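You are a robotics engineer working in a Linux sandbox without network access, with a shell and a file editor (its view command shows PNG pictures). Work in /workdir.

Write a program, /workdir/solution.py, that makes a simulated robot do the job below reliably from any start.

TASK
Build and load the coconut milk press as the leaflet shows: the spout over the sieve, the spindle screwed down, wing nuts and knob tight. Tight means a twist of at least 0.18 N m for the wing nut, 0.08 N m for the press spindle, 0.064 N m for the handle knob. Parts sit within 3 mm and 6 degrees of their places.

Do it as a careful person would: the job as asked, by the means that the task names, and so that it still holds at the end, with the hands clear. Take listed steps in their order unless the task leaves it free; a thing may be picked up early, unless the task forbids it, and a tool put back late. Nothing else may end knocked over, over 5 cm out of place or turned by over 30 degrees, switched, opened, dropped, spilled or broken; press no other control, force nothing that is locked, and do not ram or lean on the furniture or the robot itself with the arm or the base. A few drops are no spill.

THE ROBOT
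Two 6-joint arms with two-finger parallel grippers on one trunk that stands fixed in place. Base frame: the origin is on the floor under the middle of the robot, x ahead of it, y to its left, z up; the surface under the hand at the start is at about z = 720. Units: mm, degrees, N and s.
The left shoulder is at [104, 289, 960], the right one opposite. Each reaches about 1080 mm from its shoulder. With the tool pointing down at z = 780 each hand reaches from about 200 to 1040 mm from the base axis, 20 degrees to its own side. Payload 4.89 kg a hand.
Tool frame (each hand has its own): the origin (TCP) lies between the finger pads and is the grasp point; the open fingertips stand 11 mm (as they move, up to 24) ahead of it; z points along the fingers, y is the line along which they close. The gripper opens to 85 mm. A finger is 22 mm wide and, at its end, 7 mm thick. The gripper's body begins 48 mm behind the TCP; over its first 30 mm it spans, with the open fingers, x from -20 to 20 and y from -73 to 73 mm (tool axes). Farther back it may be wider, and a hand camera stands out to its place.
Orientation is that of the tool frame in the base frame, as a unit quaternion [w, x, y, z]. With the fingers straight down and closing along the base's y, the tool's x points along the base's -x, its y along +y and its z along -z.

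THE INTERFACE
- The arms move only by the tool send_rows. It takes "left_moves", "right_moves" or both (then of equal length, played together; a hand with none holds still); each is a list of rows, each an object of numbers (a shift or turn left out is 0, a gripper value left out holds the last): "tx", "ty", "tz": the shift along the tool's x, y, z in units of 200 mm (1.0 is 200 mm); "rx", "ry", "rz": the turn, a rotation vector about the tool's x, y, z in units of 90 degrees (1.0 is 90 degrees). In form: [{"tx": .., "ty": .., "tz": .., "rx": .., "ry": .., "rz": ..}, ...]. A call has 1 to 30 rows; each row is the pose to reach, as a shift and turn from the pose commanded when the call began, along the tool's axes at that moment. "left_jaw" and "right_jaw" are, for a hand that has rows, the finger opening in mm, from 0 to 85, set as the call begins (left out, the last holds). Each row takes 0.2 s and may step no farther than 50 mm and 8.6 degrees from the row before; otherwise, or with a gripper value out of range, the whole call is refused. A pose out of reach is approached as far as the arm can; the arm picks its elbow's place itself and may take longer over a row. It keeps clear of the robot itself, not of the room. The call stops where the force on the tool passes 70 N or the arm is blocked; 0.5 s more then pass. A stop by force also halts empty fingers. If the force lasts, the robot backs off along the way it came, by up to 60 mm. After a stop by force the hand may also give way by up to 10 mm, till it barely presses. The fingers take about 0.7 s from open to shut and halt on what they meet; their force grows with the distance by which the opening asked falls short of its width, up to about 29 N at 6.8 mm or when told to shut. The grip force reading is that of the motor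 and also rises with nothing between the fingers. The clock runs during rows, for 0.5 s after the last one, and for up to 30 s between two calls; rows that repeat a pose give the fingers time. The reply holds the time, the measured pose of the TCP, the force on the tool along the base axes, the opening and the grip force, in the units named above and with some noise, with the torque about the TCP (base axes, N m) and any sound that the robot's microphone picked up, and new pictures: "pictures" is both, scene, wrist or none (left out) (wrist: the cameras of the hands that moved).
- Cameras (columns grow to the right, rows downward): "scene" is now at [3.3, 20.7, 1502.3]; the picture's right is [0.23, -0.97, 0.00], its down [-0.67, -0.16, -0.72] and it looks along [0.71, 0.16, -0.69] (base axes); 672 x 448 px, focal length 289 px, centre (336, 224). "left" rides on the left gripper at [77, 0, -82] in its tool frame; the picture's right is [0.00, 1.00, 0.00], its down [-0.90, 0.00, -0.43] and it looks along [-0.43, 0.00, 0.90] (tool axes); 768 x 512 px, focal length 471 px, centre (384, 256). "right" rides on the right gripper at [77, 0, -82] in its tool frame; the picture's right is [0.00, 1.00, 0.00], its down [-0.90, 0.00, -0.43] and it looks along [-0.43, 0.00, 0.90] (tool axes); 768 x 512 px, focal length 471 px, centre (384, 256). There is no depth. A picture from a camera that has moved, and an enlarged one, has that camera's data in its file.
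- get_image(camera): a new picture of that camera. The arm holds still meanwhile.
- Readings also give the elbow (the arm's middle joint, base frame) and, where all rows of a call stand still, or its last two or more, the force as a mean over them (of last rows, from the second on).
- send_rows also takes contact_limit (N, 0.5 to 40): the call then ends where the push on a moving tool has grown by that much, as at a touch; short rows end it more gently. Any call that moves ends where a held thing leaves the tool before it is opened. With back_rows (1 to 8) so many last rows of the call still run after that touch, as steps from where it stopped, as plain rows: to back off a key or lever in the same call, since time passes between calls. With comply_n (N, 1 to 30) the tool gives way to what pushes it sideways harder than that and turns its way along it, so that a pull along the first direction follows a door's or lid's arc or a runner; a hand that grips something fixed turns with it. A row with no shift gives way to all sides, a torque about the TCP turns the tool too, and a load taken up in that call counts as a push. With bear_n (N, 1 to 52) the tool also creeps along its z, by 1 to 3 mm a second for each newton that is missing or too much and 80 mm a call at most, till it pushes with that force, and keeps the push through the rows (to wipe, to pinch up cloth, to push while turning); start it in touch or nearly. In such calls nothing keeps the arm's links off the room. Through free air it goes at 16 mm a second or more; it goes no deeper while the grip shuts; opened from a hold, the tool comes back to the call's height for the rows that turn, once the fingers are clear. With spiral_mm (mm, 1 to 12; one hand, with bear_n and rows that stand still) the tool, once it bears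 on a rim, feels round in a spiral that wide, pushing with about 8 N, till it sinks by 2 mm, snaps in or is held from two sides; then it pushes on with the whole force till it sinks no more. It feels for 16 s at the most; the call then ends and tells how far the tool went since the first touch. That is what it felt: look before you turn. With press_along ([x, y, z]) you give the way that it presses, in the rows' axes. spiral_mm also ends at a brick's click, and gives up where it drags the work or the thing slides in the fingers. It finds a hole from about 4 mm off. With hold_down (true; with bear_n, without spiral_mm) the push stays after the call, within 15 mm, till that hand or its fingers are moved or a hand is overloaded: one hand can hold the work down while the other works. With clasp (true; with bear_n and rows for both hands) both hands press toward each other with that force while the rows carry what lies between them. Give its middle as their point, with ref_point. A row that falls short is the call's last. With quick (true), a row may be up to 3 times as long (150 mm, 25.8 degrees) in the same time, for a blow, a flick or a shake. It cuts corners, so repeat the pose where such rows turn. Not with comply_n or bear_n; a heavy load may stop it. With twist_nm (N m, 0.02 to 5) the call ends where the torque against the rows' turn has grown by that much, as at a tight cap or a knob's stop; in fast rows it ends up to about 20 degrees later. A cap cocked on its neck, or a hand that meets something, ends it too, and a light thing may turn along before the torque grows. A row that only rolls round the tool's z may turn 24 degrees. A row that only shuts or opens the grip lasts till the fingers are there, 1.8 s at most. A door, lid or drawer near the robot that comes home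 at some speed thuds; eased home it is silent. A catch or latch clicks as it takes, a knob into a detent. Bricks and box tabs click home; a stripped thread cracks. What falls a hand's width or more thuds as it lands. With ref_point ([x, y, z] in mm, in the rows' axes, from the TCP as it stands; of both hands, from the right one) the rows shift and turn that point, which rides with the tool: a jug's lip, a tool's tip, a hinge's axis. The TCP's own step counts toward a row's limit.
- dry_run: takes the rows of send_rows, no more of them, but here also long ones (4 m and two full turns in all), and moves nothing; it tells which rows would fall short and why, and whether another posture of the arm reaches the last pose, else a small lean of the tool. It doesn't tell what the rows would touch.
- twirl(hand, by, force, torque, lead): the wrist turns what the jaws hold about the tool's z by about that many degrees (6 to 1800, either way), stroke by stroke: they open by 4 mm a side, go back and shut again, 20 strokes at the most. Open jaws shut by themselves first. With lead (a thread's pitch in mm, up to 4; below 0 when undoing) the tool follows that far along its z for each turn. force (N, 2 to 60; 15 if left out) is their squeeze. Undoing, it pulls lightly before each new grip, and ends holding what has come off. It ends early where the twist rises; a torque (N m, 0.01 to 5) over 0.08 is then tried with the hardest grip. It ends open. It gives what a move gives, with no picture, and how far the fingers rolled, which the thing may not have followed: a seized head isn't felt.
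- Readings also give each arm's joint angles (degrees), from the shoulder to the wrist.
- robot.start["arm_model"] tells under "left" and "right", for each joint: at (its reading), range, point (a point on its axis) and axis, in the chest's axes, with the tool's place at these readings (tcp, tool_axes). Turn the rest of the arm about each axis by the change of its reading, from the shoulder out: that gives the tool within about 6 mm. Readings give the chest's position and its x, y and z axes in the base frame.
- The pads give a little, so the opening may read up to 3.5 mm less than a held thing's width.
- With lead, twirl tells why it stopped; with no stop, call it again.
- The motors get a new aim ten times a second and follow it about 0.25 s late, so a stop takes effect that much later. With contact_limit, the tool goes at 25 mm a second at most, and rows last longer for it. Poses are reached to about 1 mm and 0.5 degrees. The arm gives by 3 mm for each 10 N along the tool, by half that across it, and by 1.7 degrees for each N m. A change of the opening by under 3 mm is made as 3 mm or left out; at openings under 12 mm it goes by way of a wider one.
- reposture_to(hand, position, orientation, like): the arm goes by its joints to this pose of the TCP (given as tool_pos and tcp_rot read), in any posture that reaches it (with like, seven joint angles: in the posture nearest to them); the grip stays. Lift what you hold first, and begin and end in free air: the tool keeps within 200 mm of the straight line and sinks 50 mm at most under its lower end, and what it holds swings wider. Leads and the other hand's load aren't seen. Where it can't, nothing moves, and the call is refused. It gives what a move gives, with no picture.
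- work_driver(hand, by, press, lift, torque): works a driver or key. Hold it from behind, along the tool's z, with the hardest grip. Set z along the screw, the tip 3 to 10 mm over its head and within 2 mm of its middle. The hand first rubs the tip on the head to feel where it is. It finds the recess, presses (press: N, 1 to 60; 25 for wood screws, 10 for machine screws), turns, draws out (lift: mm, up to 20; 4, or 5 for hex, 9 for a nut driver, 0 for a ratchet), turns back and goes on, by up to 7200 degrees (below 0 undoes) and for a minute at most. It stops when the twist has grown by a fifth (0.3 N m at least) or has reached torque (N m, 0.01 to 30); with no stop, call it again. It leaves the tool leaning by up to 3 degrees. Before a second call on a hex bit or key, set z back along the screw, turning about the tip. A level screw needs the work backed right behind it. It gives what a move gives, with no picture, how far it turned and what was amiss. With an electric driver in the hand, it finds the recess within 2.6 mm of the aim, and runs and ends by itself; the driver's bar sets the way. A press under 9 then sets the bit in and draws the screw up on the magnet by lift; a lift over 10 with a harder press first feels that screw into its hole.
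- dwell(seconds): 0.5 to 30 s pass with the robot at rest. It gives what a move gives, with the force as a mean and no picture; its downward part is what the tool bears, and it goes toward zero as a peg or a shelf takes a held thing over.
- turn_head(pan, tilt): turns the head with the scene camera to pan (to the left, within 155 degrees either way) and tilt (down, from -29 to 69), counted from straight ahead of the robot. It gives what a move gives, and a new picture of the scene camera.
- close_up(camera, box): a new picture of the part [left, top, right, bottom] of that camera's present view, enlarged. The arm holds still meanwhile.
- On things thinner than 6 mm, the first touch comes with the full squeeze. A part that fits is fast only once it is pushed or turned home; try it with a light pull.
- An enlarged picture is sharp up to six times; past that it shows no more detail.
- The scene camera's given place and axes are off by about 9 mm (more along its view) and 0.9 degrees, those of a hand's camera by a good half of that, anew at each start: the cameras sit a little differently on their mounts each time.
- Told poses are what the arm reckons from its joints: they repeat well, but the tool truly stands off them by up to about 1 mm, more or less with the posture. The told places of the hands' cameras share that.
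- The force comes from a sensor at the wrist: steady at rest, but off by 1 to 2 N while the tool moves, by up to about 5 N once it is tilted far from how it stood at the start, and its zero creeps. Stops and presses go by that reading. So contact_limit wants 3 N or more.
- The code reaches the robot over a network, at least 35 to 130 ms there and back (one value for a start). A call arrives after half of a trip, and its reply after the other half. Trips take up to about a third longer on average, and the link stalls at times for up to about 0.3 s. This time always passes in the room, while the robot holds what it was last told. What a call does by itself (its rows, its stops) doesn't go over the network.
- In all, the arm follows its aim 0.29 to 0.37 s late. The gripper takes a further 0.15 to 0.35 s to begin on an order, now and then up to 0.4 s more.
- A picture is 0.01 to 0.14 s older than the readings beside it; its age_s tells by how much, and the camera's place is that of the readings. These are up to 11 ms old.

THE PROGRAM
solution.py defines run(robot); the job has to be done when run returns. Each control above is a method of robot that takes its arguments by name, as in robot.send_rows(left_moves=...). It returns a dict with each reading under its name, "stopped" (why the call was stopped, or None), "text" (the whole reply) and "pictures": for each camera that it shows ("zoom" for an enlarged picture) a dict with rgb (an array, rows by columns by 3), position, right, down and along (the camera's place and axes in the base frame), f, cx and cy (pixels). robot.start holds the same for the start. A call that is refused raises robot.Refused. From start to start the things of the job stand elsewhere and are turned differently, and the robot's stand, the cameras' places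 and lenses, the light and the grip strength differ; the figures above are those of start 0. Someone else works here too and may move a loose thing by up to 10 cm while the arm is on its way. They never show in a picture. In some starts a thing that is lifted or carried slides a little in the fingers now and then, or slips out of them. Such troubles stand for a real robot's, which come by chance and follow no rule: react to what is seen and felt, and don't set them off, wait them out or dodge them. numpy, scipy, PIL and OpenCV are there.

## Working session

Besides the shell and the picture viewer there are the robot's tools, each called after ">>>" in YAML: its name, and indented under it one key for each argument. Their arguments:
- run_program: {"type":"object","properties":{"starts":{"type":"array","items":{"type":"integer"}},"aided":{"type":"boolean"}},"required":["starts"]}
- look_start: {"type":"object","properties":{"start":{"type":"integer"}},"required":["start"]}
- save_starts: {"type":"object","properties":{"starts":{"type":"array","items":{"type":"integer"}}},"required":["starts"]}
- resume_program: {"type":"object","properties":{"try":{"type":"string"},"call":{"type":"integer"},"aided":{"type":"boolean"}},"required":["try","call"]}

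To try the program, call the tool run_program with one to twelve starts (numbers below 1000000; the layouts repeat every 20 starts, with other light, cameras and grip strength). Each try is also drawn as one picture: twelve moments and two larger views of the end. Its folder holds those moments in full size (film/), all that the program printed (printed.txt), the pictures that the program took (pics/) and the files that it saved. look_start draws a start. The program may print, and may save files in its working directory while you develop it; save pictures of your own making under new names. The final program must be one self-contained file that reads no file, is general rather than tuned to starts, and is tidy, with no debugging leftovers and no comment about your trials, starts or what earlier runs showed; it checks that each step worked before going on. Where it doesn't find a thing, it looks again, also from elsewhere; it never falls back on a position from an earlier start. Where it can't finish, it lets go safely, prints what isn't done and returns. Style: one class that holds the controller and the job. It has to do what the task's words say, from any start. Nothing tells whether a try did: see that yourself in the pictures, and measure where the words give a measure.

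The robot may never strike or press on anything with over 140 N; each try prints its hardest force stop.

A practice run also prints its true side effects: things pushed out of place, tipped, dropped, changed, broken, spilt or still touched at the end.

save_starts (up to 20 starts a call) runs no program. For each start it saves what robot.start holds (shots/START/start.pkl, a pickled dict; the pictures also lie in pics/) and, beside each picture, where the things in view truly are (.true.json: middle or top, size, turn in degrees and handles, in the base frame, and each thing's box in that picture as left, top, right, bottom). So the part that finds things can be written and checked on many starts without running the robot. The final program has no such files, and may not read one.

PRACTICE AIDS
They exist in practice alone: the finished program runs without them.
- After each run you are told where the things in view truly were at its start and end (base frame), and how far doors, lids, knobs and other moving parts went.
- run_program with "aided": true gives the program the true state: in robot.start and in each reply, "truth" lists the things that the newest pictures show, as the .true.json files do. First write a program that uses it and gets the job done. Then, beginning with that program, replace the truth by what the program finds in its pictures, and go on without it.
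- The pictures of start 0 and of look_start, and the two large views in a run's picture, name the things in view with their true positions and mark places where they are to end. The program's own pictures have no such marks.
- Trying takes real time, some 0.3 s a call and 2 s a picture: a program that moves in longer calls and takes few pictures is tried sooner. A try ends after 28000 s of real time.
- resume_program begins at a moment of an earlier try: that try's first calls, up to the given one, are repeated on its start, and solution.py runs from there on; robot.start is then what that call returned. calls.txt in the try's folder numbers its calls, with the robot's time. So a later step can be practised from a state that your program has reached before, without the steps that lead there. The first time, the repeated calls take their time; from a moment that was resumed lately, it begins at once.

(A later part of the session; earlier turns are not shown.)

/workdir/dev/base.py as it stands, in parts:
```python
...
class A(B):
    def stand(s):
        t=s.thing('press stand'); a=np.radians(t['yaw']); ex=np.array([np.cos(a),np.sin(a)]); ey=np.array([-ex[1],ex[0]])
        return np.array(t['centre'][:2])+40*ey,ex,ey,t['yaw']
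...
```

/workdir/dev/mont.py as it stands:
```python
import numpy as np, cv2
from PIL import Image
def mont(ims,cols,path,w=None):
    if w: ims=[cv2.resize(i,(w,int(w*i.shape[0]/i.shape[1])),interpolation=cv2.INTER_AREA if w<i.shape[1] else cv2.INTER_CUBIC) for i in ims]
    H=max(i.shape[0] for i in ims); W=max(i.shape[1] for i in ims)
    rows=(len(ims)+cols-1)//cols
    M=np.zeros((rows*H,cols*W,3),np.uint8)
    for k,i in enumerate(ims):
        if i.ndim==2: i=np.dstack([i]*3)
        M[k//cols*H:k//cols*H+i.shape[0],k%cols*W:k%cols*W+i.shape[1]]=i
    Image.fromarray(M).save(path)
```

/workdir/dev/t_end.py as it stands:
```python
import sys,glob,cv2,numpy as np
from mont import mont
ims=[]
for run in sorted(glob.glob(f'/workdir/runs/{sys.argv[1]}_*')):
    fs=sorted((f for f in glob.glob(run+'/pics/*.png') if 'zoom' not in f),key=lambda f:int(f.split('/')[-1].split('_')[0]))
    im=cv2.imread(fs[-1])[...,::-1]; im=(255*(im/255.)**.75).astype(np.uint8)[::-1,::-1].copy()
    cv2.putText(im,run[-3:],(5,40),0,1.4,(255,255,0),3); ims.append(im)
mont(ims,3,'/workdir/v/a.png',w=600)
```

View /workdir/runs/053_start192/film.png

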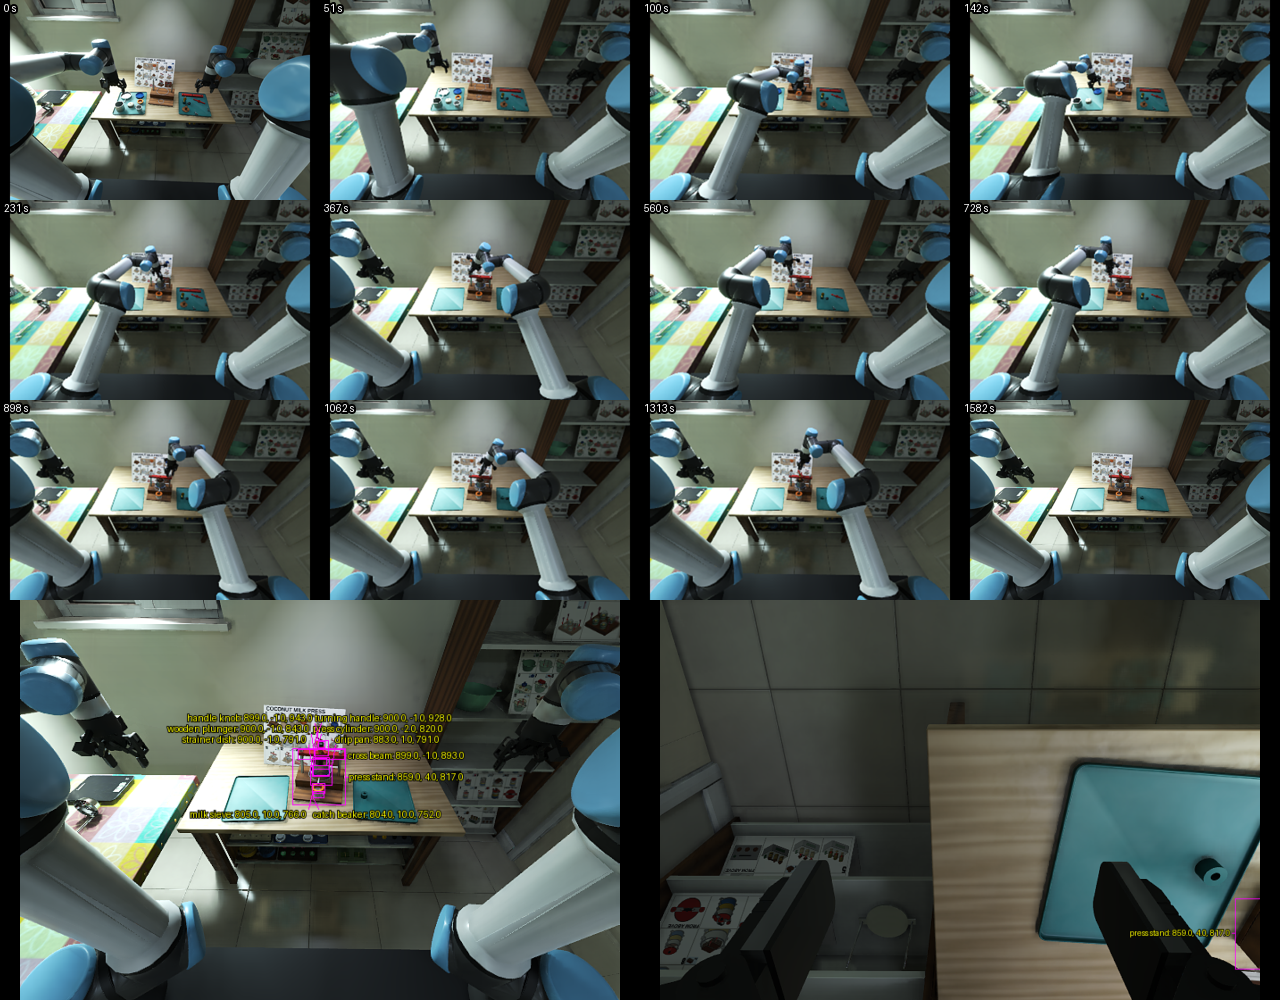

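View /workdir/runs/053_start188/film.png

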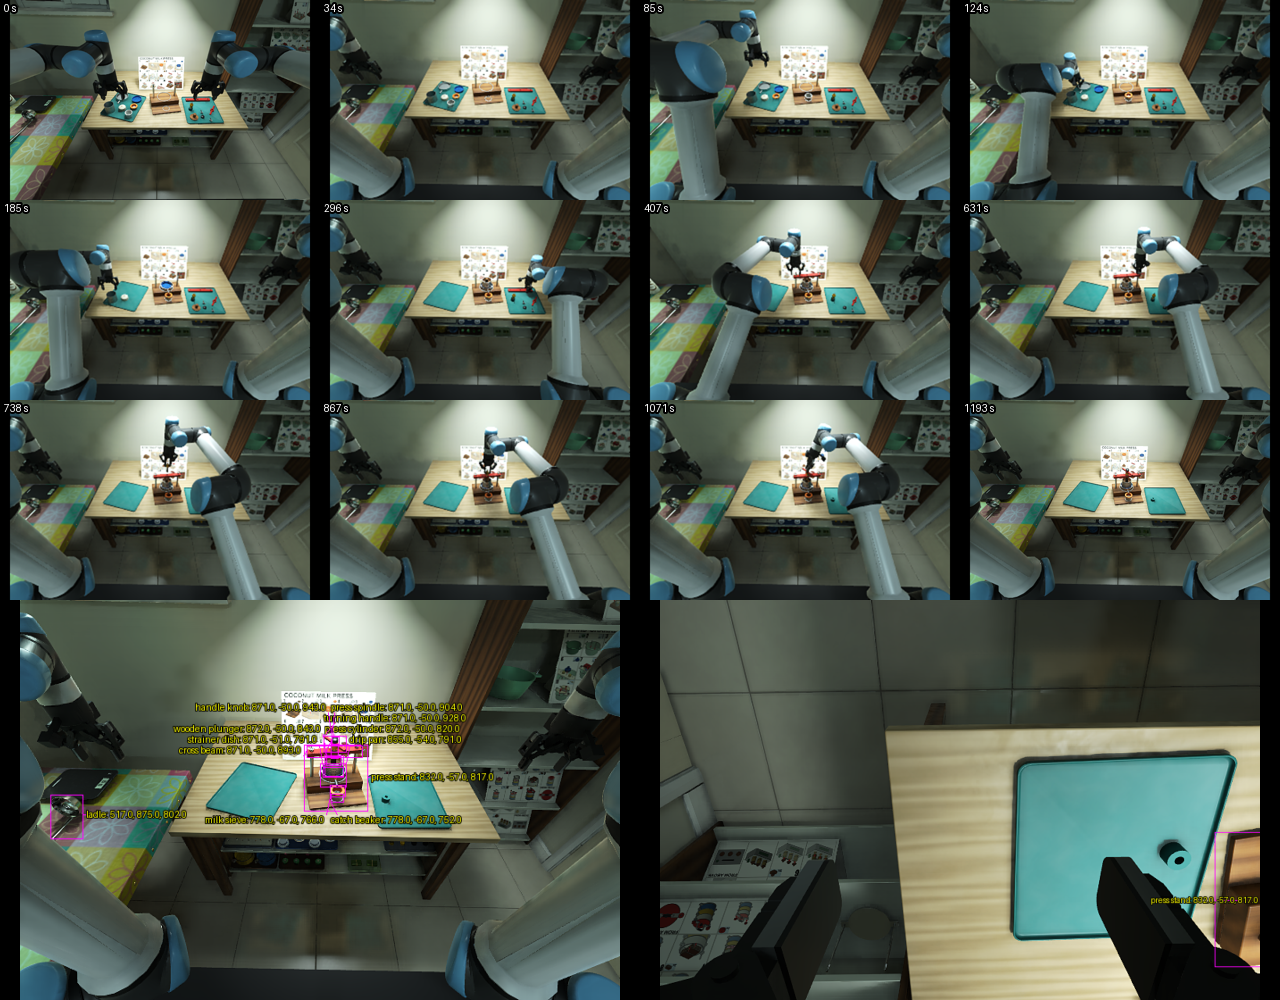

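```bash
cd /workdir/dev; python3 - <<'E'
import glob,cv2,numpy as np
from mont import mont
ims=[]
for s,ns in ((188,(326,463)),(192,(611,739))):
    for n in ns:
        im=cv2.imread(f'/workdir/runs/053_start{s}/pics/{n}_zoom.png')[...,::-1].copy()
        cv2.putText(im,f'{s}/{n}',(5,40),0,1.4,(255,255,0),3); ims.append(im)
mont(ims,4,'/workdir/v/a.png',w=420)
# end truth: stand(x,y,yaw), beaker, sieve, pan(x,y,yaw), dish, cyl, bundle, plunger, beam, nuts, spindle, handle, knob
T={184:((758,-61,11),(768,-115),(768,-115),(754,-38,11),[(751,-22),(751,-22),(751,-21),(751,-22),(750,-20),(750,-20)]),
185:((826,146,165),(841,200),(840,201),(821,123,164),[(816,107),(816,107),(816,107),(815,107)]),
186:((748,-22,-176),(744,34),(745,33),(750,-46,-176),[(751,-63),(750,-62)]),
187:((719,54,168),(731,108),(730,109),(716,31,167),[(711,15),(710,14),(712,15),(710,15)]),
188:((832,-57,-80),(778,-67),(778,-67),(855,-54,-80),[(871,-51),(872,-50),(871,-50)]),
189:((832,3,-87),(776,1),(776,1),(855,4,-87),[(871,5),(872,6),(871,6)]),
190:((776,43,-6),(770,-13),(770,-13),(779,65,-6),[(781,82),(780,83)]),
191:((720,-5,-96),(664,1),(664,1),(743,-7,-96),[(760,-9),(758,-10),(759,-9),(760,-10)]),
192:((859,4,-97),(804,10),(805,10),(883,1,-96),[(900,-1),(900,-2),(899,-1)]),
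193:((775,-45,-176),(771,11),(771,10),(777,-69,-176),[(778,-85),(777,-85),(779,-84)]),
194:((777,-77,179),(779,-22),(779,-22),(778,-100,179),[(777,-117),(777,-118),(776,-117)]),
195:((687,-20,-91),(631,-20),(632,-19),(710,-21,-91),[(728,-22),(728,-21),(727,-22)])}
for s,(st,b,sv,p,cs) in T.items():
    o=st[0]+1j*st[1]; r=np.exp(1j*np.radians(st[2]))
    c=o+40j*r; cup=o-56j*r; pan=o+23j*r
    print(s,'beaker %.1f sieve %.1f pan %.1f (%d deg) stack max %.1f'%(abs(complex(*b)-cup),abs(complex(*sv)-cup),abs(complex(*p[:2])-pan),abs(p[2]-st[2]),max(abs(complex(*q)-c) for q in cs)))
E
```

```text
184 beaker 1.2 sieve 1.2 pan 0.6 (0 deg) stack max 1.8
185 beaker 0.5 sieve 1.0 pan 1.2 (1 deg) stack max 0.7
186 beaker 0.2 sieve 1.3 pan 1.1 (0 deg) stack max 1.1
187 beaker 0.9 sieve 0.7 pan 1.9 (1 deg) stack max 1.3
188 beaker 1.2 sieve 1.2 pan 1.1 (0 deg) stack max 1.0
189 beaker 0.9 sieve 0.9 pan 0.2 (0 deg) stack max 1.3
190 beaker 0.3 sieve 0.3 pan 1.1 (0 deg) stack max 1.1
191 beaker 0.3 sieve 0.3 pan 0.4 (0 deg) stack max 2.0
192 beaker 1.0 sieve 1.8 pan 1.2 (1 deg) stack max 1.7
193 beaker 0.2 sieve 0.9 pan 1.1 (0 deg) stack max 1.5
194 beaker 1.4 sieve 1.4 pan 1.4 (0 deg) stack max 1.2
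195 beaker 1.0 sieve 1.0 pan 0.6 (0 deg) stack max 1.6
```

View /workdir/v/a.png

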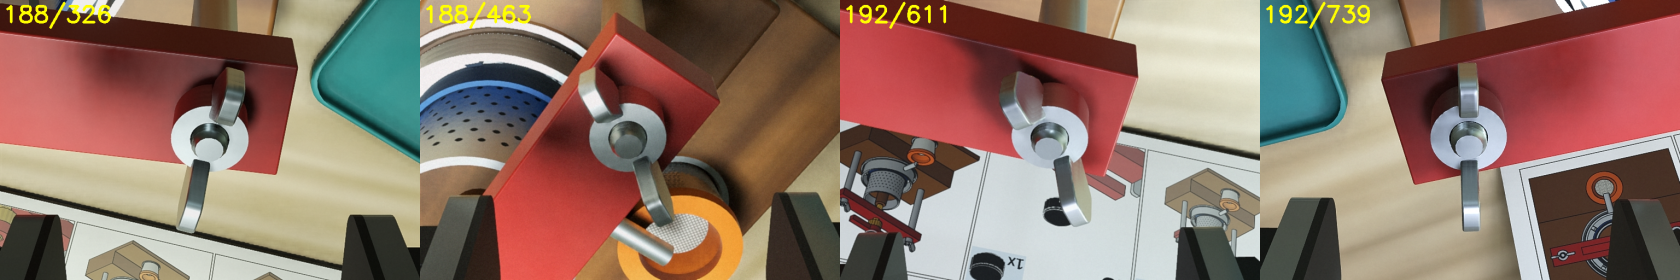

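>>> run_program:
  starts: [196,197,198,199,200,201,202,203]

```text
start 196: the program ran to its end; ended at 1101 s after 604 calls; force stops 0; side effects: none; picture: runs/054_start196/film.png
truly, at the start (base frame, mm): press stand middle [824.0, -58.0, 817.0], turned -91.0 degrees; catch beaker middle [656.0, 182.0, 742.0], turned -99.0 degrees; milk sieve middle [745.0, 168.0, 734.0], turned -99.0 degrees; drip pan middle [829.0, 301.0, 737.0], turned -99.0 degrees; strainer dish middle [848.0, 146.0, 733.0], turned 41.0 degrees; press cylinder middle [688.0, 344.0, 757.0], turned -99.0 degrees; coconut bundle middle [713.0, 254.0, 742.0], turned -99.0 degrees; wooden plunger middle [647.0, -270.0, 744.0], turned -86.0 degrees; cross beam middle [847.0, -333.0, 732.0], turned -86.0 degrees; turning handle middle [795.0, -349.0, 729.0], turned -78.0 degrees; wing nut middle [665.0, -359.0, 734.0], turned 86.0 degrees; wing nut middle [703.0, -447.0, 734.0], turned 123.0 degrees; press spindle middle [731.0, -255.0, 765.0], turned -86.0 degrees; handle knob middle [622.0, -369.0, 733.0], turned 163.0 degrees; teal press tray middle [763.0, 251.0, 726.0], turned -99.0 degrees; teal spindle tray middle [742.0, -339.0, 733.0], turned -86.0 degrees
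truly, at the end (base frame, mm): press stand middle [824.0, -58.0, 817.0], turned -91.0 degrees; catch beaker middle [769.0, -57.0, 752.0], turned -134.0 degrees; milk sieve middle [768.0, -56.0, 766.0], turned -99.0 degrees; drip pan middle [846.0, -58.0, 791.0], turned -91.0 degrees; strainer dish middle [864.0, -59.0, 791.0], turned 11.0 degrees; press cylinder middle [864.0, -58.0, 820.0], turned 34.0 degrees; wooden plunger middle [863.0, -57.0, 843.0], turned -73.0 degrees; cross beam middle [864.0, -60.0, 893.0], turned 88.0 degrees; turning handle middle [864.0, -60.0, 928.0], turned 44.0 degrees; wing nut middle [862.0, -147.0, 911.0], turned -86.0 degrees; wing nut middle [866.0, 29.0, 911.0], turned 48.0 degrees; press spindle middle [864.0, -60.0, 904.0], turned -76.0 degrees; handle knob middle [864.0, -60.0, 943.0], turned 177.0 degrees; ladle middle [467.0, 875.0, 802.0], turned -11.0 degrees
catch beaker: it is not where it was seen
coconut bundle: it does not sit right
first wing nut: tight with 0.28 N m after 6.1 turns
second wing nut: tight with 0.34 N m after 6.1 turns
press spindle: tight with 0.40 N m after 5.9 turns
handle knob: tight with 0.16 N m after 6.0 turns
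The press is built and loaded.

start 197: the program ran to its end; ended at 1014 s after 560 calls; force stops 0; side effects: none; picture: runs/054_start197/film.png
truly, at the start (base frame, mm): press stand middle [852.0, -4.0, 817.0], turned 81.0 degrees; catch beaker middle [689.0, 220.0, 742.0], turned -96.0 degrees; milk sieve middle [778.0, 211.0, 734.0], turned -96.0 degrees; drip pan middle [855.0, 349.0, 737.0], turned -96.0 degrees; strainer dish middle [870.0, 217.0, 733.0], turned -96.0 degrees; press cylinder middle [712.0, 383.0, 757.0], turned -96.0 degrees; coconut bundle middle [741.0, 295.0, 742.0], turned -96.0 degrees; wooden plunger middle [721.0, -236.0, 744.0], turned -89.0 degrees; cross beam middle [918.0, -308.0, 732.0], turned -89.0 degrees; turning handle middle [834.0, -308.0, 729.0], turned 92.0 degrees; wing nut middle [712.0, -423.0, 734.0], turned -99.0 degrees; wing nut middle [782.0, -297.0, 734.0], turned -98.0 degrees; press spindle middle [806.0, -225.0, 765.0], turned -89.0 degrees; handle knob middle [863.0, -419.0, 733.0], turned -148.0 degrees; teal spindle tray middle [813.0, -309.0, 733.0], turned -89.0 degrees; teal press tray middle [792.0, 295.0, 726.0], turned -96.0 degrees
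truly, at the end (base frame, mm): press stand middle [852.0, -4.0, 817.0], turned 81.0 degrees; milk sieve middle [908.0, -13.0, 766.0], turned 104.0 degrees; drip pan middle [827.0, 0.0, 791.0], turned 80.0 degrees; strainer dish middle [811.0, 3.0, 791.0], turned -135.0 degrees; press cylinder middle [811.0, 3.0, 820.0], turned -150.0 degrees; wooden plunger middle [812.0, 3.0, 843.0], turned -68.0 degrees; cross beam middle [813.0, 2.0, 893.0], turned 80.0 degrees; turning handle middle [812.0, 2.0, 928.0], turned 171.0 degrees; wing nut middle [798.0, -84.0, 911.0], turned -3.0 degrees; wing nut middle [826.0, 89.0, 911.0], turned 42.0 degrees; press spindle middle [813.0, 2.0, 904.0], turned -69.0 degrees; handle knob middle [813.0, 2.0, 943.0], turned -54.0 degrees
first wing nut: tight with 0.23 N m after 6.1 turns
second wing nut: tight with 0.30 N m after 6.1 turns
press spindle: tight with 0.47 N m after 6.0 turns
handle knob: tight with 0.17 N m after 6.0 turns
The press is built and loaded.

start 198: the program ran to its end; ended at 1362 s after 740 calls; force stops 0; side effects: none; picture: runs/054_start198/film.png
truly, at the start (base frame, mm): press stand middle [920.0, 84.0, 817.0], turned 91.0 degrees; catch beaker middle [726.0, 337.0, 742.0], turned -97.0 degrees; milk sieve middle [815.0, 326.0, 734.0], turned -97.0 degrees; drip pan middle [894.0, 463.0, 737.0], turned -97.0 degrees; strainer dish middle [906.0, 331.0, 733.0], turned -97.0 degrees; press cylinder middle [751.0, 500.0, 757.0], turned -97.0 degrees; coconut bundle middle [779.0, 411.0, 742.0], turned -97.0 degrees; wooden plunger middle [758.0, -121.0, 744.0], turned -90.0 degrees; cross beam middle [949.0, -167.0, 732.0], turned -92.0 degrees; turning handle middle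 [845.0, -354.0, 725.0], turned -175.0 degrees; wing nut middle [801.0, -271.0, 734.0], turned -6.0 degrees; wing nut middle [744.0, -307.0, 734.0], turned 147.0 degrees; press spindle middle [843.0, -111.0, 765.0], turned -90.0 degrees; handle knob middle [816.0, -219.0, 733.0], turned -15.0 degrees; teal spindle tray middle [848.0, -196.0, 733.0], turned -90.0 degrees; teal press tray middle [830.0, 410.0, 726.0], turned -97.0 degrees
truly, at the end (base frame, mm): press stand middle [920.0, 84.0, 817.0], turned 91.0 degrees; milk sieve middle [977.0, 86.0, 766.0], turned 54.0 degrees; drip pan middle [897.0, 85.0, 791.0], turned 93.0 degrees; strainer dish middle [880.0, 83.0, 791.0], turned -6.0 degrees; press cylinder middle [881.0, 83.0, 820.0], turned -141.0 degrees; wooden plunger middle [881.0, 84.0, 843.0], turned 122.0 degrees; cross beam middle [880.0, 83.0, 893.0], turned -88.0 degrees; turning handle middle [880.0, 84.0, 928.0], turned -146.0 degrees; wing nut middle [878.0, 171.0, 911.0], turned 4.0 degrees; wing nut middle [882.0, -5.0, 911.0], turned 68.0 degrees; press spindle middle [880.0, 83.0, 904.0], turned -148.0 degrees; handle knob middle [880.0, 83.0, 943.0], turned -103.0 degrees
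first wing nut: tight with 0.30 N m after 6.1 turns
second wing nut: it does not go into its place
second wing nut: tight with 0.32 N m after 6.2 turns
press spindle: tight with 0.23 N m after 5.9 turns
handle knob: tight with 0.20 N m after 6.0 turns
The press is built and loaded.

start 199: the program ran to its end; ended at 974 s after 577 calls; force stops 0; side effects: none; picture: runs/054_start199/film.png
truly, at the start (base frame, mm): press stand middle [706.0, -8.0, 817.0], turned 1.0 degrees; catch beaker middle [623.0, 183.0, 742.0], turned -84.0 degrees; milk sieve middle [712.0, 193.0, 734.0], turned -84.0 degrees; drip pan middle [760.0, 343.0, 737.0], turned -84.0 degrees; strainer dish middle [800.0, 217.0, 733.0], turned -84.0 degrees; press cylinder middle [612.0, 348.0, 757.0], turned -84.0 degrees; coconut bundle middle [659.0, 267.0, 742.0], turned -84.0 degrees; wooden plunger middle [607.0, -210.0, 744.0], turned -92.0 degrees; cross beam middle [799.0, -293.0, 732.0], turned -92.0 degrees; turning handle middle [733.0, -363.0, 729.0], turned 72.0 degrees; wing nut middle [648.0, -288.0, 734.0], turned 131.0 degrees; wing nut middle [640.0, -458.0, 730.0], turned 8.0 degrees; press spindle middle [693.0, -203.0, 765.0], turned -92.0 degrees; handle knob middle [638.0, -405.0, 733.0], turned -21.0 degrees; teal press tray middle [708.0, 278.0, 726.0], turned -84.0 degrees; teal spindle tray middle [694.0, -288.0, 733.0], turned -92.0 degrees
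truly, at the end (base frame, mm): press stand middle [706.0, -7.0, 817.0], turned 1.0 degrees; catch beaker middle [707.0, -63.0, 752.0], turned -143.0 degrees; milk sieve middle [707.0, -64.0, 766.0], turned -143.0 degrees; drip pan middle [708.0, 16.0, 791.0], turned 0.0 degrees; strainer dish middle [708.0, 33.0, 791.0], turned -112.0 degrees; press cylinder middle [707.0, 33.0, 820.0], turned -98.0 degrees; coconut bundle middle [707.0, 33.0, 805.0], turned -97.0 degrees; wooden plunger middle [706.0, 33.0, 843.0], turned -77.0 degrees; cross beam middle [706.0, 33.0, 893.0], turned -180.0 degrees; turning handle middle [706.0, 32.0, 928.0], turned 46.0 degrees; wing nut middle [618.0, 32.0, 911.0], turned -172.0 degrees; wing nut middle [794.0, 34.0, 911.0], turned -10.0 degrees; press spindle middle [706.0, 33.0, 904.0], turned -74.0 degrees; handle knob middle [706.0, 33.0, 943.0], turned 101.0 degrees
first wing nut: tight with 0.25 N m after 6.1 turns
second wing nut: tight with 0.30 N m after 6.1 turns
press spindle: tight with 0.27 N m after 6.0 turns
handle knob: tight with 0.30 N m after 6.0 turns
The press is built and loaded.

start 200: the program ran to its end; ended at 1123 s after 615 calls; force stops 0; side effects: none; picture: runs/054_start200/film.png
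truly, at the start (base frame, mm): press stand middle [790.0, 154.0, 817.0], turned -176.0 degrees; catch beaker middle [698.0, 368.0, 742.0], turned -76.0 degrees; milk sieve middle [785.0, 389.0, 734.0], turned -76.0 degrees; drip pan middle [811.0, 545.0, 737.0], turned -76.0 degrees; strainer dish middle [869.0, 426.0, 733.0], turned -76.0 degrees; press cylinder middle [665.0, 530.0, 757.0], turned -76.0 degrees; coconut bundle middle [722.0, 456.0, 742.0], turned -76.0 degrees; wooden plunger middle [652.0, -54.0, 744.0], turned -86.0 degrees; cross beam middle [851.0, -117.0, 732.0], turned -86.0 degrees; turning handle middle [789.0, -166.0, 729.0], turned -86.0 degrees; wing nut middle [738.0, -245.0, 734.0], turned -155.0 degrees; wing nut middle [669.0, -153.0, 734.0], turned -156.0 degrees; press spindle middle [736.0, -39.0, 765.0], turned -86.0 degrees; handle knob middle [626.0, -219.0, 733.0], turned 118.0 degrees; teal press tray middle [769.0, 473.0, 726.0], turned -76.0 degrees; teal spindle tray middle [746.0, -123.0, 733.0], turned -86.0 degrees
truly, at the end (base frame, mm): press stand middle [790.0, 154.0, 817.0], turned -176.0 degrees; catch beaker middle [787.0, 210.0, 752.0], turned -147.0 degrees; milk sieve middle [787.0, 210.0, 766.0], turned 166.0 degrees; drip pan middle [792.0, 131.0, 791.0], turned -176.0 degrees; strainer dish middle [793.0, 112.0, 791.0], turned -118.0 degrees; press cylinder middle [793.0, 113.0, 820.0], turned -117.0 degrees; wooden plunger middle [793.0, 114.0, 843.0], turned -67.0 degrees; cross beam middle [792.0, 113.0, 893.0], turned -176.0 degrees; turning handle middle [792.0, 113.0, 928.0], turned 79.0 degrees; wing nut middle [881.0, 120.0, 911.0], turned 25.0 degrees; wing nut middle [705.0, 108.0,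 911.0], turned -167.0 degrees; press spindle middle [792.0, 113.0, 904.0], turned 139.0 degrees; handle knob middle [792.0, 113.0, 943.0], turned 152.0 degrees; teal press tray middle [770.0, 473.0, 726.0], turned -76.0 degrees
milk sieve: it is not where it was seen
first wing nut: tight with 0.31 N m after 6.1 turns
second wing nut: tight with 0.23 N m after 6.1 turns
press spindle: tight with 0.34 N m after 6.0 turns
handle knob: tight with 0.33 N m after 6.0 turns
The press is built and loaded.

start 201: the program ran to its end; ended at 1048 s after 584 calls; force stops 0; side effects: none; picture: runs/054_start201/film.png
truly, at the start (base frame, mm): press stand middle [757.0, 40.0, 817.0], turned 164.0 degrees; catch beaker middle [695.0, 280.0, 742.0], turned -99.0 degrees; milk sieve middle [784.0, 266.0, 734.0], turned -99.0 degrees; drip pan middle [917.0, 381.0, 738.0], turned 85.0 degrees; strainer dish middle [875.0, 268.0, 733.0], turned -99.0 degrees; press cylinder middle [726.0, 442.0, 757.0], turned -99.0 degrees; coconut bundle middle [751.0, 352.0, 742.0], turned -99.0 degrees; wooden plunger middle [708.0, -171.0, 744.0], turned -90.0 degrees; cross beam middle [903.0, -246.0, 732.0], turned -90.0 degrees; turning handle middle [794.0, -317.0, 729.0], turned -151.0 degrees; wing nut middle [731.0, -233.0, 734.0], turned 10.0 degrees; wing nut middle [690.0, -410.0, 730.0], turned 54.0 degrees; press spindle middle [793.0, -161.0, 765.0], turned -90.0 degrees; handle knob middle [853.0, -195.0, 733.0], turned -31.0 degrees; teal spindle tray middle [798.0, -246.0, 733.0], turned -90.0 degrees; teal press tray middle [801.0, 350.0, 726.0], turned -99.0 degrees
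truly, at the end (base frame, mm): press stand middle [757.0, 40.0, 817.0], turned 164.0 degrees; catch beaker middle [772.0, 94.0, 752.0], turned -39.0 degrees; milk sieve middle [772.0, 94.0, 766.0], turned -39.0 degrees; drip pan middle [751.0, 18.0, 791.0], turned 164.0 degrees; strainer dish middle [746.0, 1.0, 791.0], turned -145.0 degrees; press cylinder middle [746.0, 1.0, 820.0], turned -129.0 degrees; coconut bundle middle [746.0, 1.0, 805.0], turned -115.0 degrees; wooden plunger middle [746.0, 1.0, 843.0], turned -76.0 degrees; cross beam middle [746.0, 2.0, 893.0], turned 164.0 degrees; turning handle middle [745.0, 2.0, 928.0], turned -135.0 degrees; wing nut middle [661.0, 25.0, 911.0], turned 1.0 degrees; press spindle middle [746.0, 2.0, 904.0], turned -75.0 degrees; handle knob middle [746.0, 2.0, 943.0], turned -2.0 degrees
first wing nut: tight with 0.29 N m after 6.1 turns
second wing nut: tight with 0.34 N m after 6.2 turns
press spindle: tight with 0.26 N m after 6.0 turns
handle knob: tight with 0.17 N m after 6.0 turns
The press is built and loaded.

start 202: the program ran to its end; ended at 1134 s after 595 calls; force stops 0; side effects: none; picture: runs/054_start202/film.png
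truly, at the start (base frame, mm): press stand middle [802.0, 144.0, 817.0], turned -93.0 degrees; catch beaker middle [670.0, 363.0, 742.0], turned -95.0 degrees; milk sieve middle [760.0, 354.0, 734.0], turned -95.0 degrees; drip pan middle [836.0, 493.0, 737.0], turned -95.0 degrees; strainer dish middle [851.0, 361.0, 733.0], turned -95.0 degrees; press cylinder middle [692.0, 526.0, 757.0], turned -95.0 degrees; coconut bundle middle [722.0, 438.0, 742.0], turned -95.0 degrees; wooden plunger middle [658.0, -71.0, 744.0], turned -90.0 degrees; cross beam middle [868.0, -163.0, 732.0], turned -91.0 degrees; turning handle middle [788.0, -191.0, 729.0], turned -90.0 degrees; wing nut middle [725.0, -140.0, 734.0], turned -74.0 degrees; wing nut middle [614.0, -206.0, 734.0], turned -104.0 degrees; press spindle middle [743.0, -61.0, 765.0], turned -90.0 degrees; handle knob middle [739.0, -248.0, 733.0], turned -37.0 degrees; teal spindle tray middle [748.0, -146.0, 733.0], turned -90.0 degrees; teal press tray middle [773.0, 438.0, 726.0], turned -95.0 degrees
truly, at the end (base frame, mm): press stand middle [802.0, 145.0, 817.0], turned -93.0 degrees; catch beaker middle [746.0, 148.0, 752.0], turned -113.0 degrees; milk sieve middle [745.0, 147.0, 766.0], turned -114.0 degrees; drip pan middle [825.0, 143.0, 791.0], turned -93.0 degrees; strainer dish middle [842.0, 142.0, 791.0], turned -129.0 degrees; press cylinder middle [842.0, 143.0, 820.0], turned -143.0 degrees; wooden plunger middle [841.0, 143.0, 843.0], turned 117.0 degrees; cross beam middle [841.0, 143.0, 893.0], turned 87.0 degrees; turning handle middle [841.0, 144.0, 928.0], turned 43.0 degrees; wing nut middle [837.0, 55.0, 911.0], turned -115.0 degrees; wing nut middle [846.0, 231.0, 911.0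], turned 33.0 degrees; press spindle middle [841.0, 143.0, 904.0], turned 162.0 degrees; handle knob middle [841.0, 143.0, 943.0], turned 140.0 degrees; teal press tray middle [773.0, 438.0, 726.0], turned -95.0 degrees
first wing nut: tight with 0.32 N m after 6.1 turns
second wing nut: tight with 0.23 N m after 6.1 turns
press spindle: tight with 0.22 N m after 6.0 turns
handle knob: tight with 0.31 N m after 6.0 turns
The press is built and loaded.

start 203: the program ran to its end; ended at 1007 s after 599 calls; force stops 0; side effects: none; picture: runs/054_start203/film.png
truly, at the start (base frame, mm): press stand middle [730.0, 40.0, 817.0], turned 177.0 degrees; catch beaker middle [685.0, 305.0, 742.0], turned -100.0 degrees; milk sieve middle [774.0, 289.0, 734.0], turned -100.0 degrees; drip pan middle [887.0, 425.0, 737.0], turned -51.0 degrees; strainer dish middle [865.0, 288.0, 733.0], turned -100.0 degrees; press cylinder middle [721.0, 466.0, 757.0], turned -100.0 degrees; coconut bundle middle [743.0, 376.0, 742.0], turned -100.0 degrees; wooden plunger middle [658.0, -171.0, 744.0], turned -90.0 degrees; cross beam middle [853.0, -246.0, 732.0], turned -90.0 degrees; turning handle middle [788.0, -291.0, 729.0], turned -90.0 degrees; wing nut middle [670.0, -298.0, 734.0], turned -58.0 degrees; wing nut middle [635.0, -359.0, 734.0], turned 101.0 degrees; press spindle middle [743.0, -161.0, 765.0], turned -90.0 degrees; handle knob middle [710.0, -402.0, 729.0], turned -161.0 degrees; teal spindle tray middle [748.0, -246.0, 733.0], turned -90.0 degrees; teal press tray middle [794.0, 372.0, 726.0], turned -100.0 degrees
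truly, at the end (base frame, mm): press stand middle [730.0, 40.0, 817.0], turned 177.0 degrees; catch beaker middle [733.0, 96.0, 752.0], turned -179.0 degrees; milk sieve middle [734.0, 97.0, 766.0], turned -179.0 degrees; drip pan middle [729.0, 17.0, 791.0], turned 176.0 degrees; strainer dish middle [728.0, 0.0, 791.0], turned -132.0 degrees; press cylinder middle [728.0, 0.0, 820.0], turned -134.0 degrees; coconut bundle middle [728.0, -1.0, 805.0], turned -135.0 degrees; wooden plunger middle [728.0, 0.0, 843.0], turned -78.0 degrees; cross beam middle [727.0, 0.0, 893.0], turned 177.0 degrees; turning handle middle [727.0, 0.0, 928.0], turned -3.0 degrees; press spindle middle [727.0, 0.0, 904.0], turned -63.0 degrees; handle knob middle [727.0, 0.0, 943.0], turned -44.0 degrees
first wing nut: tight with 0.31 N m after 6.1 turns
second wing nut: tight with 0.31 N m after 6.1 turns
press spindle: tight with 0.40 N m after 6.0 turns
handle knob: tight with 0.51 N m after 6.0 turns
The press is built and loaded.
```

```bash
cd /workdir; python3 dev/t_end.py 054; cd dev; python3 - <<'E'
import numpy as np
T={196:((824,-58,-91),(769,-57),(768,-56),(846,-58,-91),[(864,-59),(864,-58),(863,-57),(864,-60)]),
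197:((852,-4,81),(908,-13),(908,-13),(827,0,80),[(811,3),(812,3),(813,2),(812,2)]),
198:((920,84,91),(977,86),(977,86),(897,85,93),[(880,83),(881,83),(881,84)]),
199:((706,-7,1),(707,-63),(707,-64),(708,16,0),[(708,33),(707,33),(706,32)]),
200:((790,154,-176),(787,210),(787,210),(792,131,-176),[(793,112),(793,113),(793,114),(792,113)]),
201:((757,40,164),(772,94),(772,94),(751,18,164),[(746,1),(746,2),(745,2)]),
202:((802,145,-93),(746,148),(745,147),(825,143,-93),[(842,142),(842,143),(841,143),(841,144)]),
203:((730,40,177),(733,96),(734,97),(729,17,176),[(728,0),(728,-1),(727,0)])}
for s,(st,b,sv,p,cs) in T.items():
    o=st[0]+1j*st[1]; r=np.exp(1j*np.radians(st[2]))
    c=o+40j*r; cup=o-56j*r; pan=o+23j*r
    print(s,'beaker %.1f sieve %.1f pan %.1f (%d deg) stack max %.1f'%(abs(complex(*b)-cup),abs(complex(*sv)-cup),abs(complex(*p[:2])-pan),abs(p[2]-st[2]),max(abs(complex(*q)-c) for q in cs)))
E
cd /workdir; head -3 runs/054_start198/calls.txt; grep -il -E "thud|crack" runs/05[34]_*/calls.txt; cat runs/05[34]_*/printed.txt | grep -v -E "tight with|is built" | sort | uniq -c; for p in "wing nut" spindle knob; do cat runs/05[34]_*/printed.txt | grep "$p: tight" | sed 's/.*with //' | sort | sed -n '1p;$p'; done; cmp solution.py runs/054_start203/solution.py && echo same; cp solution.py dev/old/solution_054.py
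```

```text
196 beaker 1.0 sieve 1.0 pan 1.1 (0 deg) stack max 2.0
197 beaker 0.7 sieve 0.7 pan 2.3 (1 deg) stack max 1.7
198 beaker 1.4 sieve 1.4 pan 1.4 (2 deg) stack max 1.2
199 beaker 0.0 sieve 1.0 pan 2.4 (1 deg) stack max 2.7
200 beaker 0.9 sieve 0.9 pan 0.4 (0 deg) stack max 2.1
201 beaker 0.5 sieve 0.5 pan 0.4 (0 deg) stack max 1.1
202 beaker 0.1 sieve 1.4 pan 0.8 (0 deg) stack max 1.4
203 beaker 0.1 sieve 1.5 pan 0.2 (1 deg) stack max 1.1
1 1.9 s send_rows
2 4.8 s send_rows
3 6.0 s turn_head
      2 catch beaker: it is not where it was seen
      2 coconut bundle: it does not sit right
      1 first wing nut: the fingers did not close on it
      1 milk sieve: it is not where it was seen
      1 milk sieve: it lies badly in the fingers
      1 milk sieve: the fingers did not close on it
      1 press cylinder: it is not where it was seen
      1 second wing nut: it does not go into its place
0.23 N m after 6.1 turns
0.39 N m after 6.2 turns
0.19 N m after 6.0 turns
0.47 N m after 6.0 turns
0.14 N m after 6.0 turns
0.51 N m after 6.0 turns
same
```

View /workdir/v/a.png

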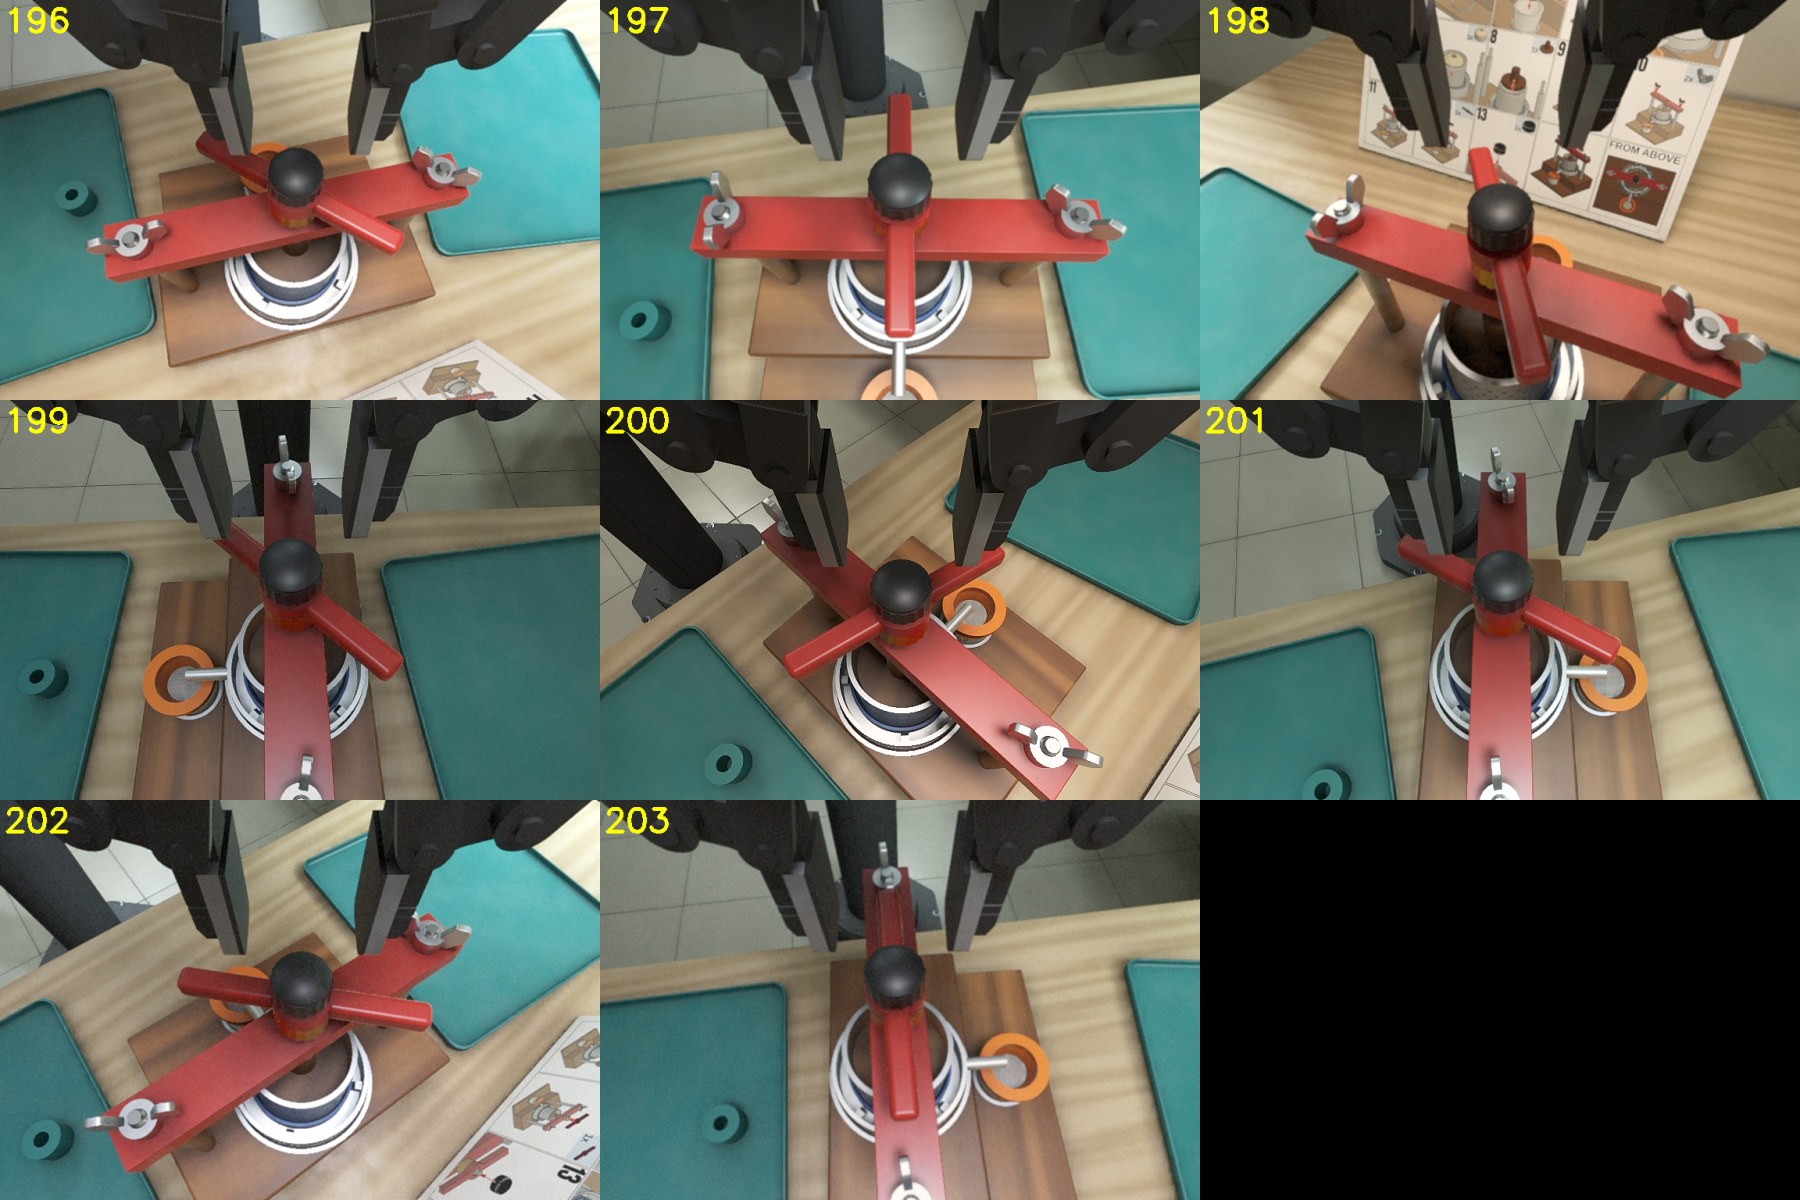

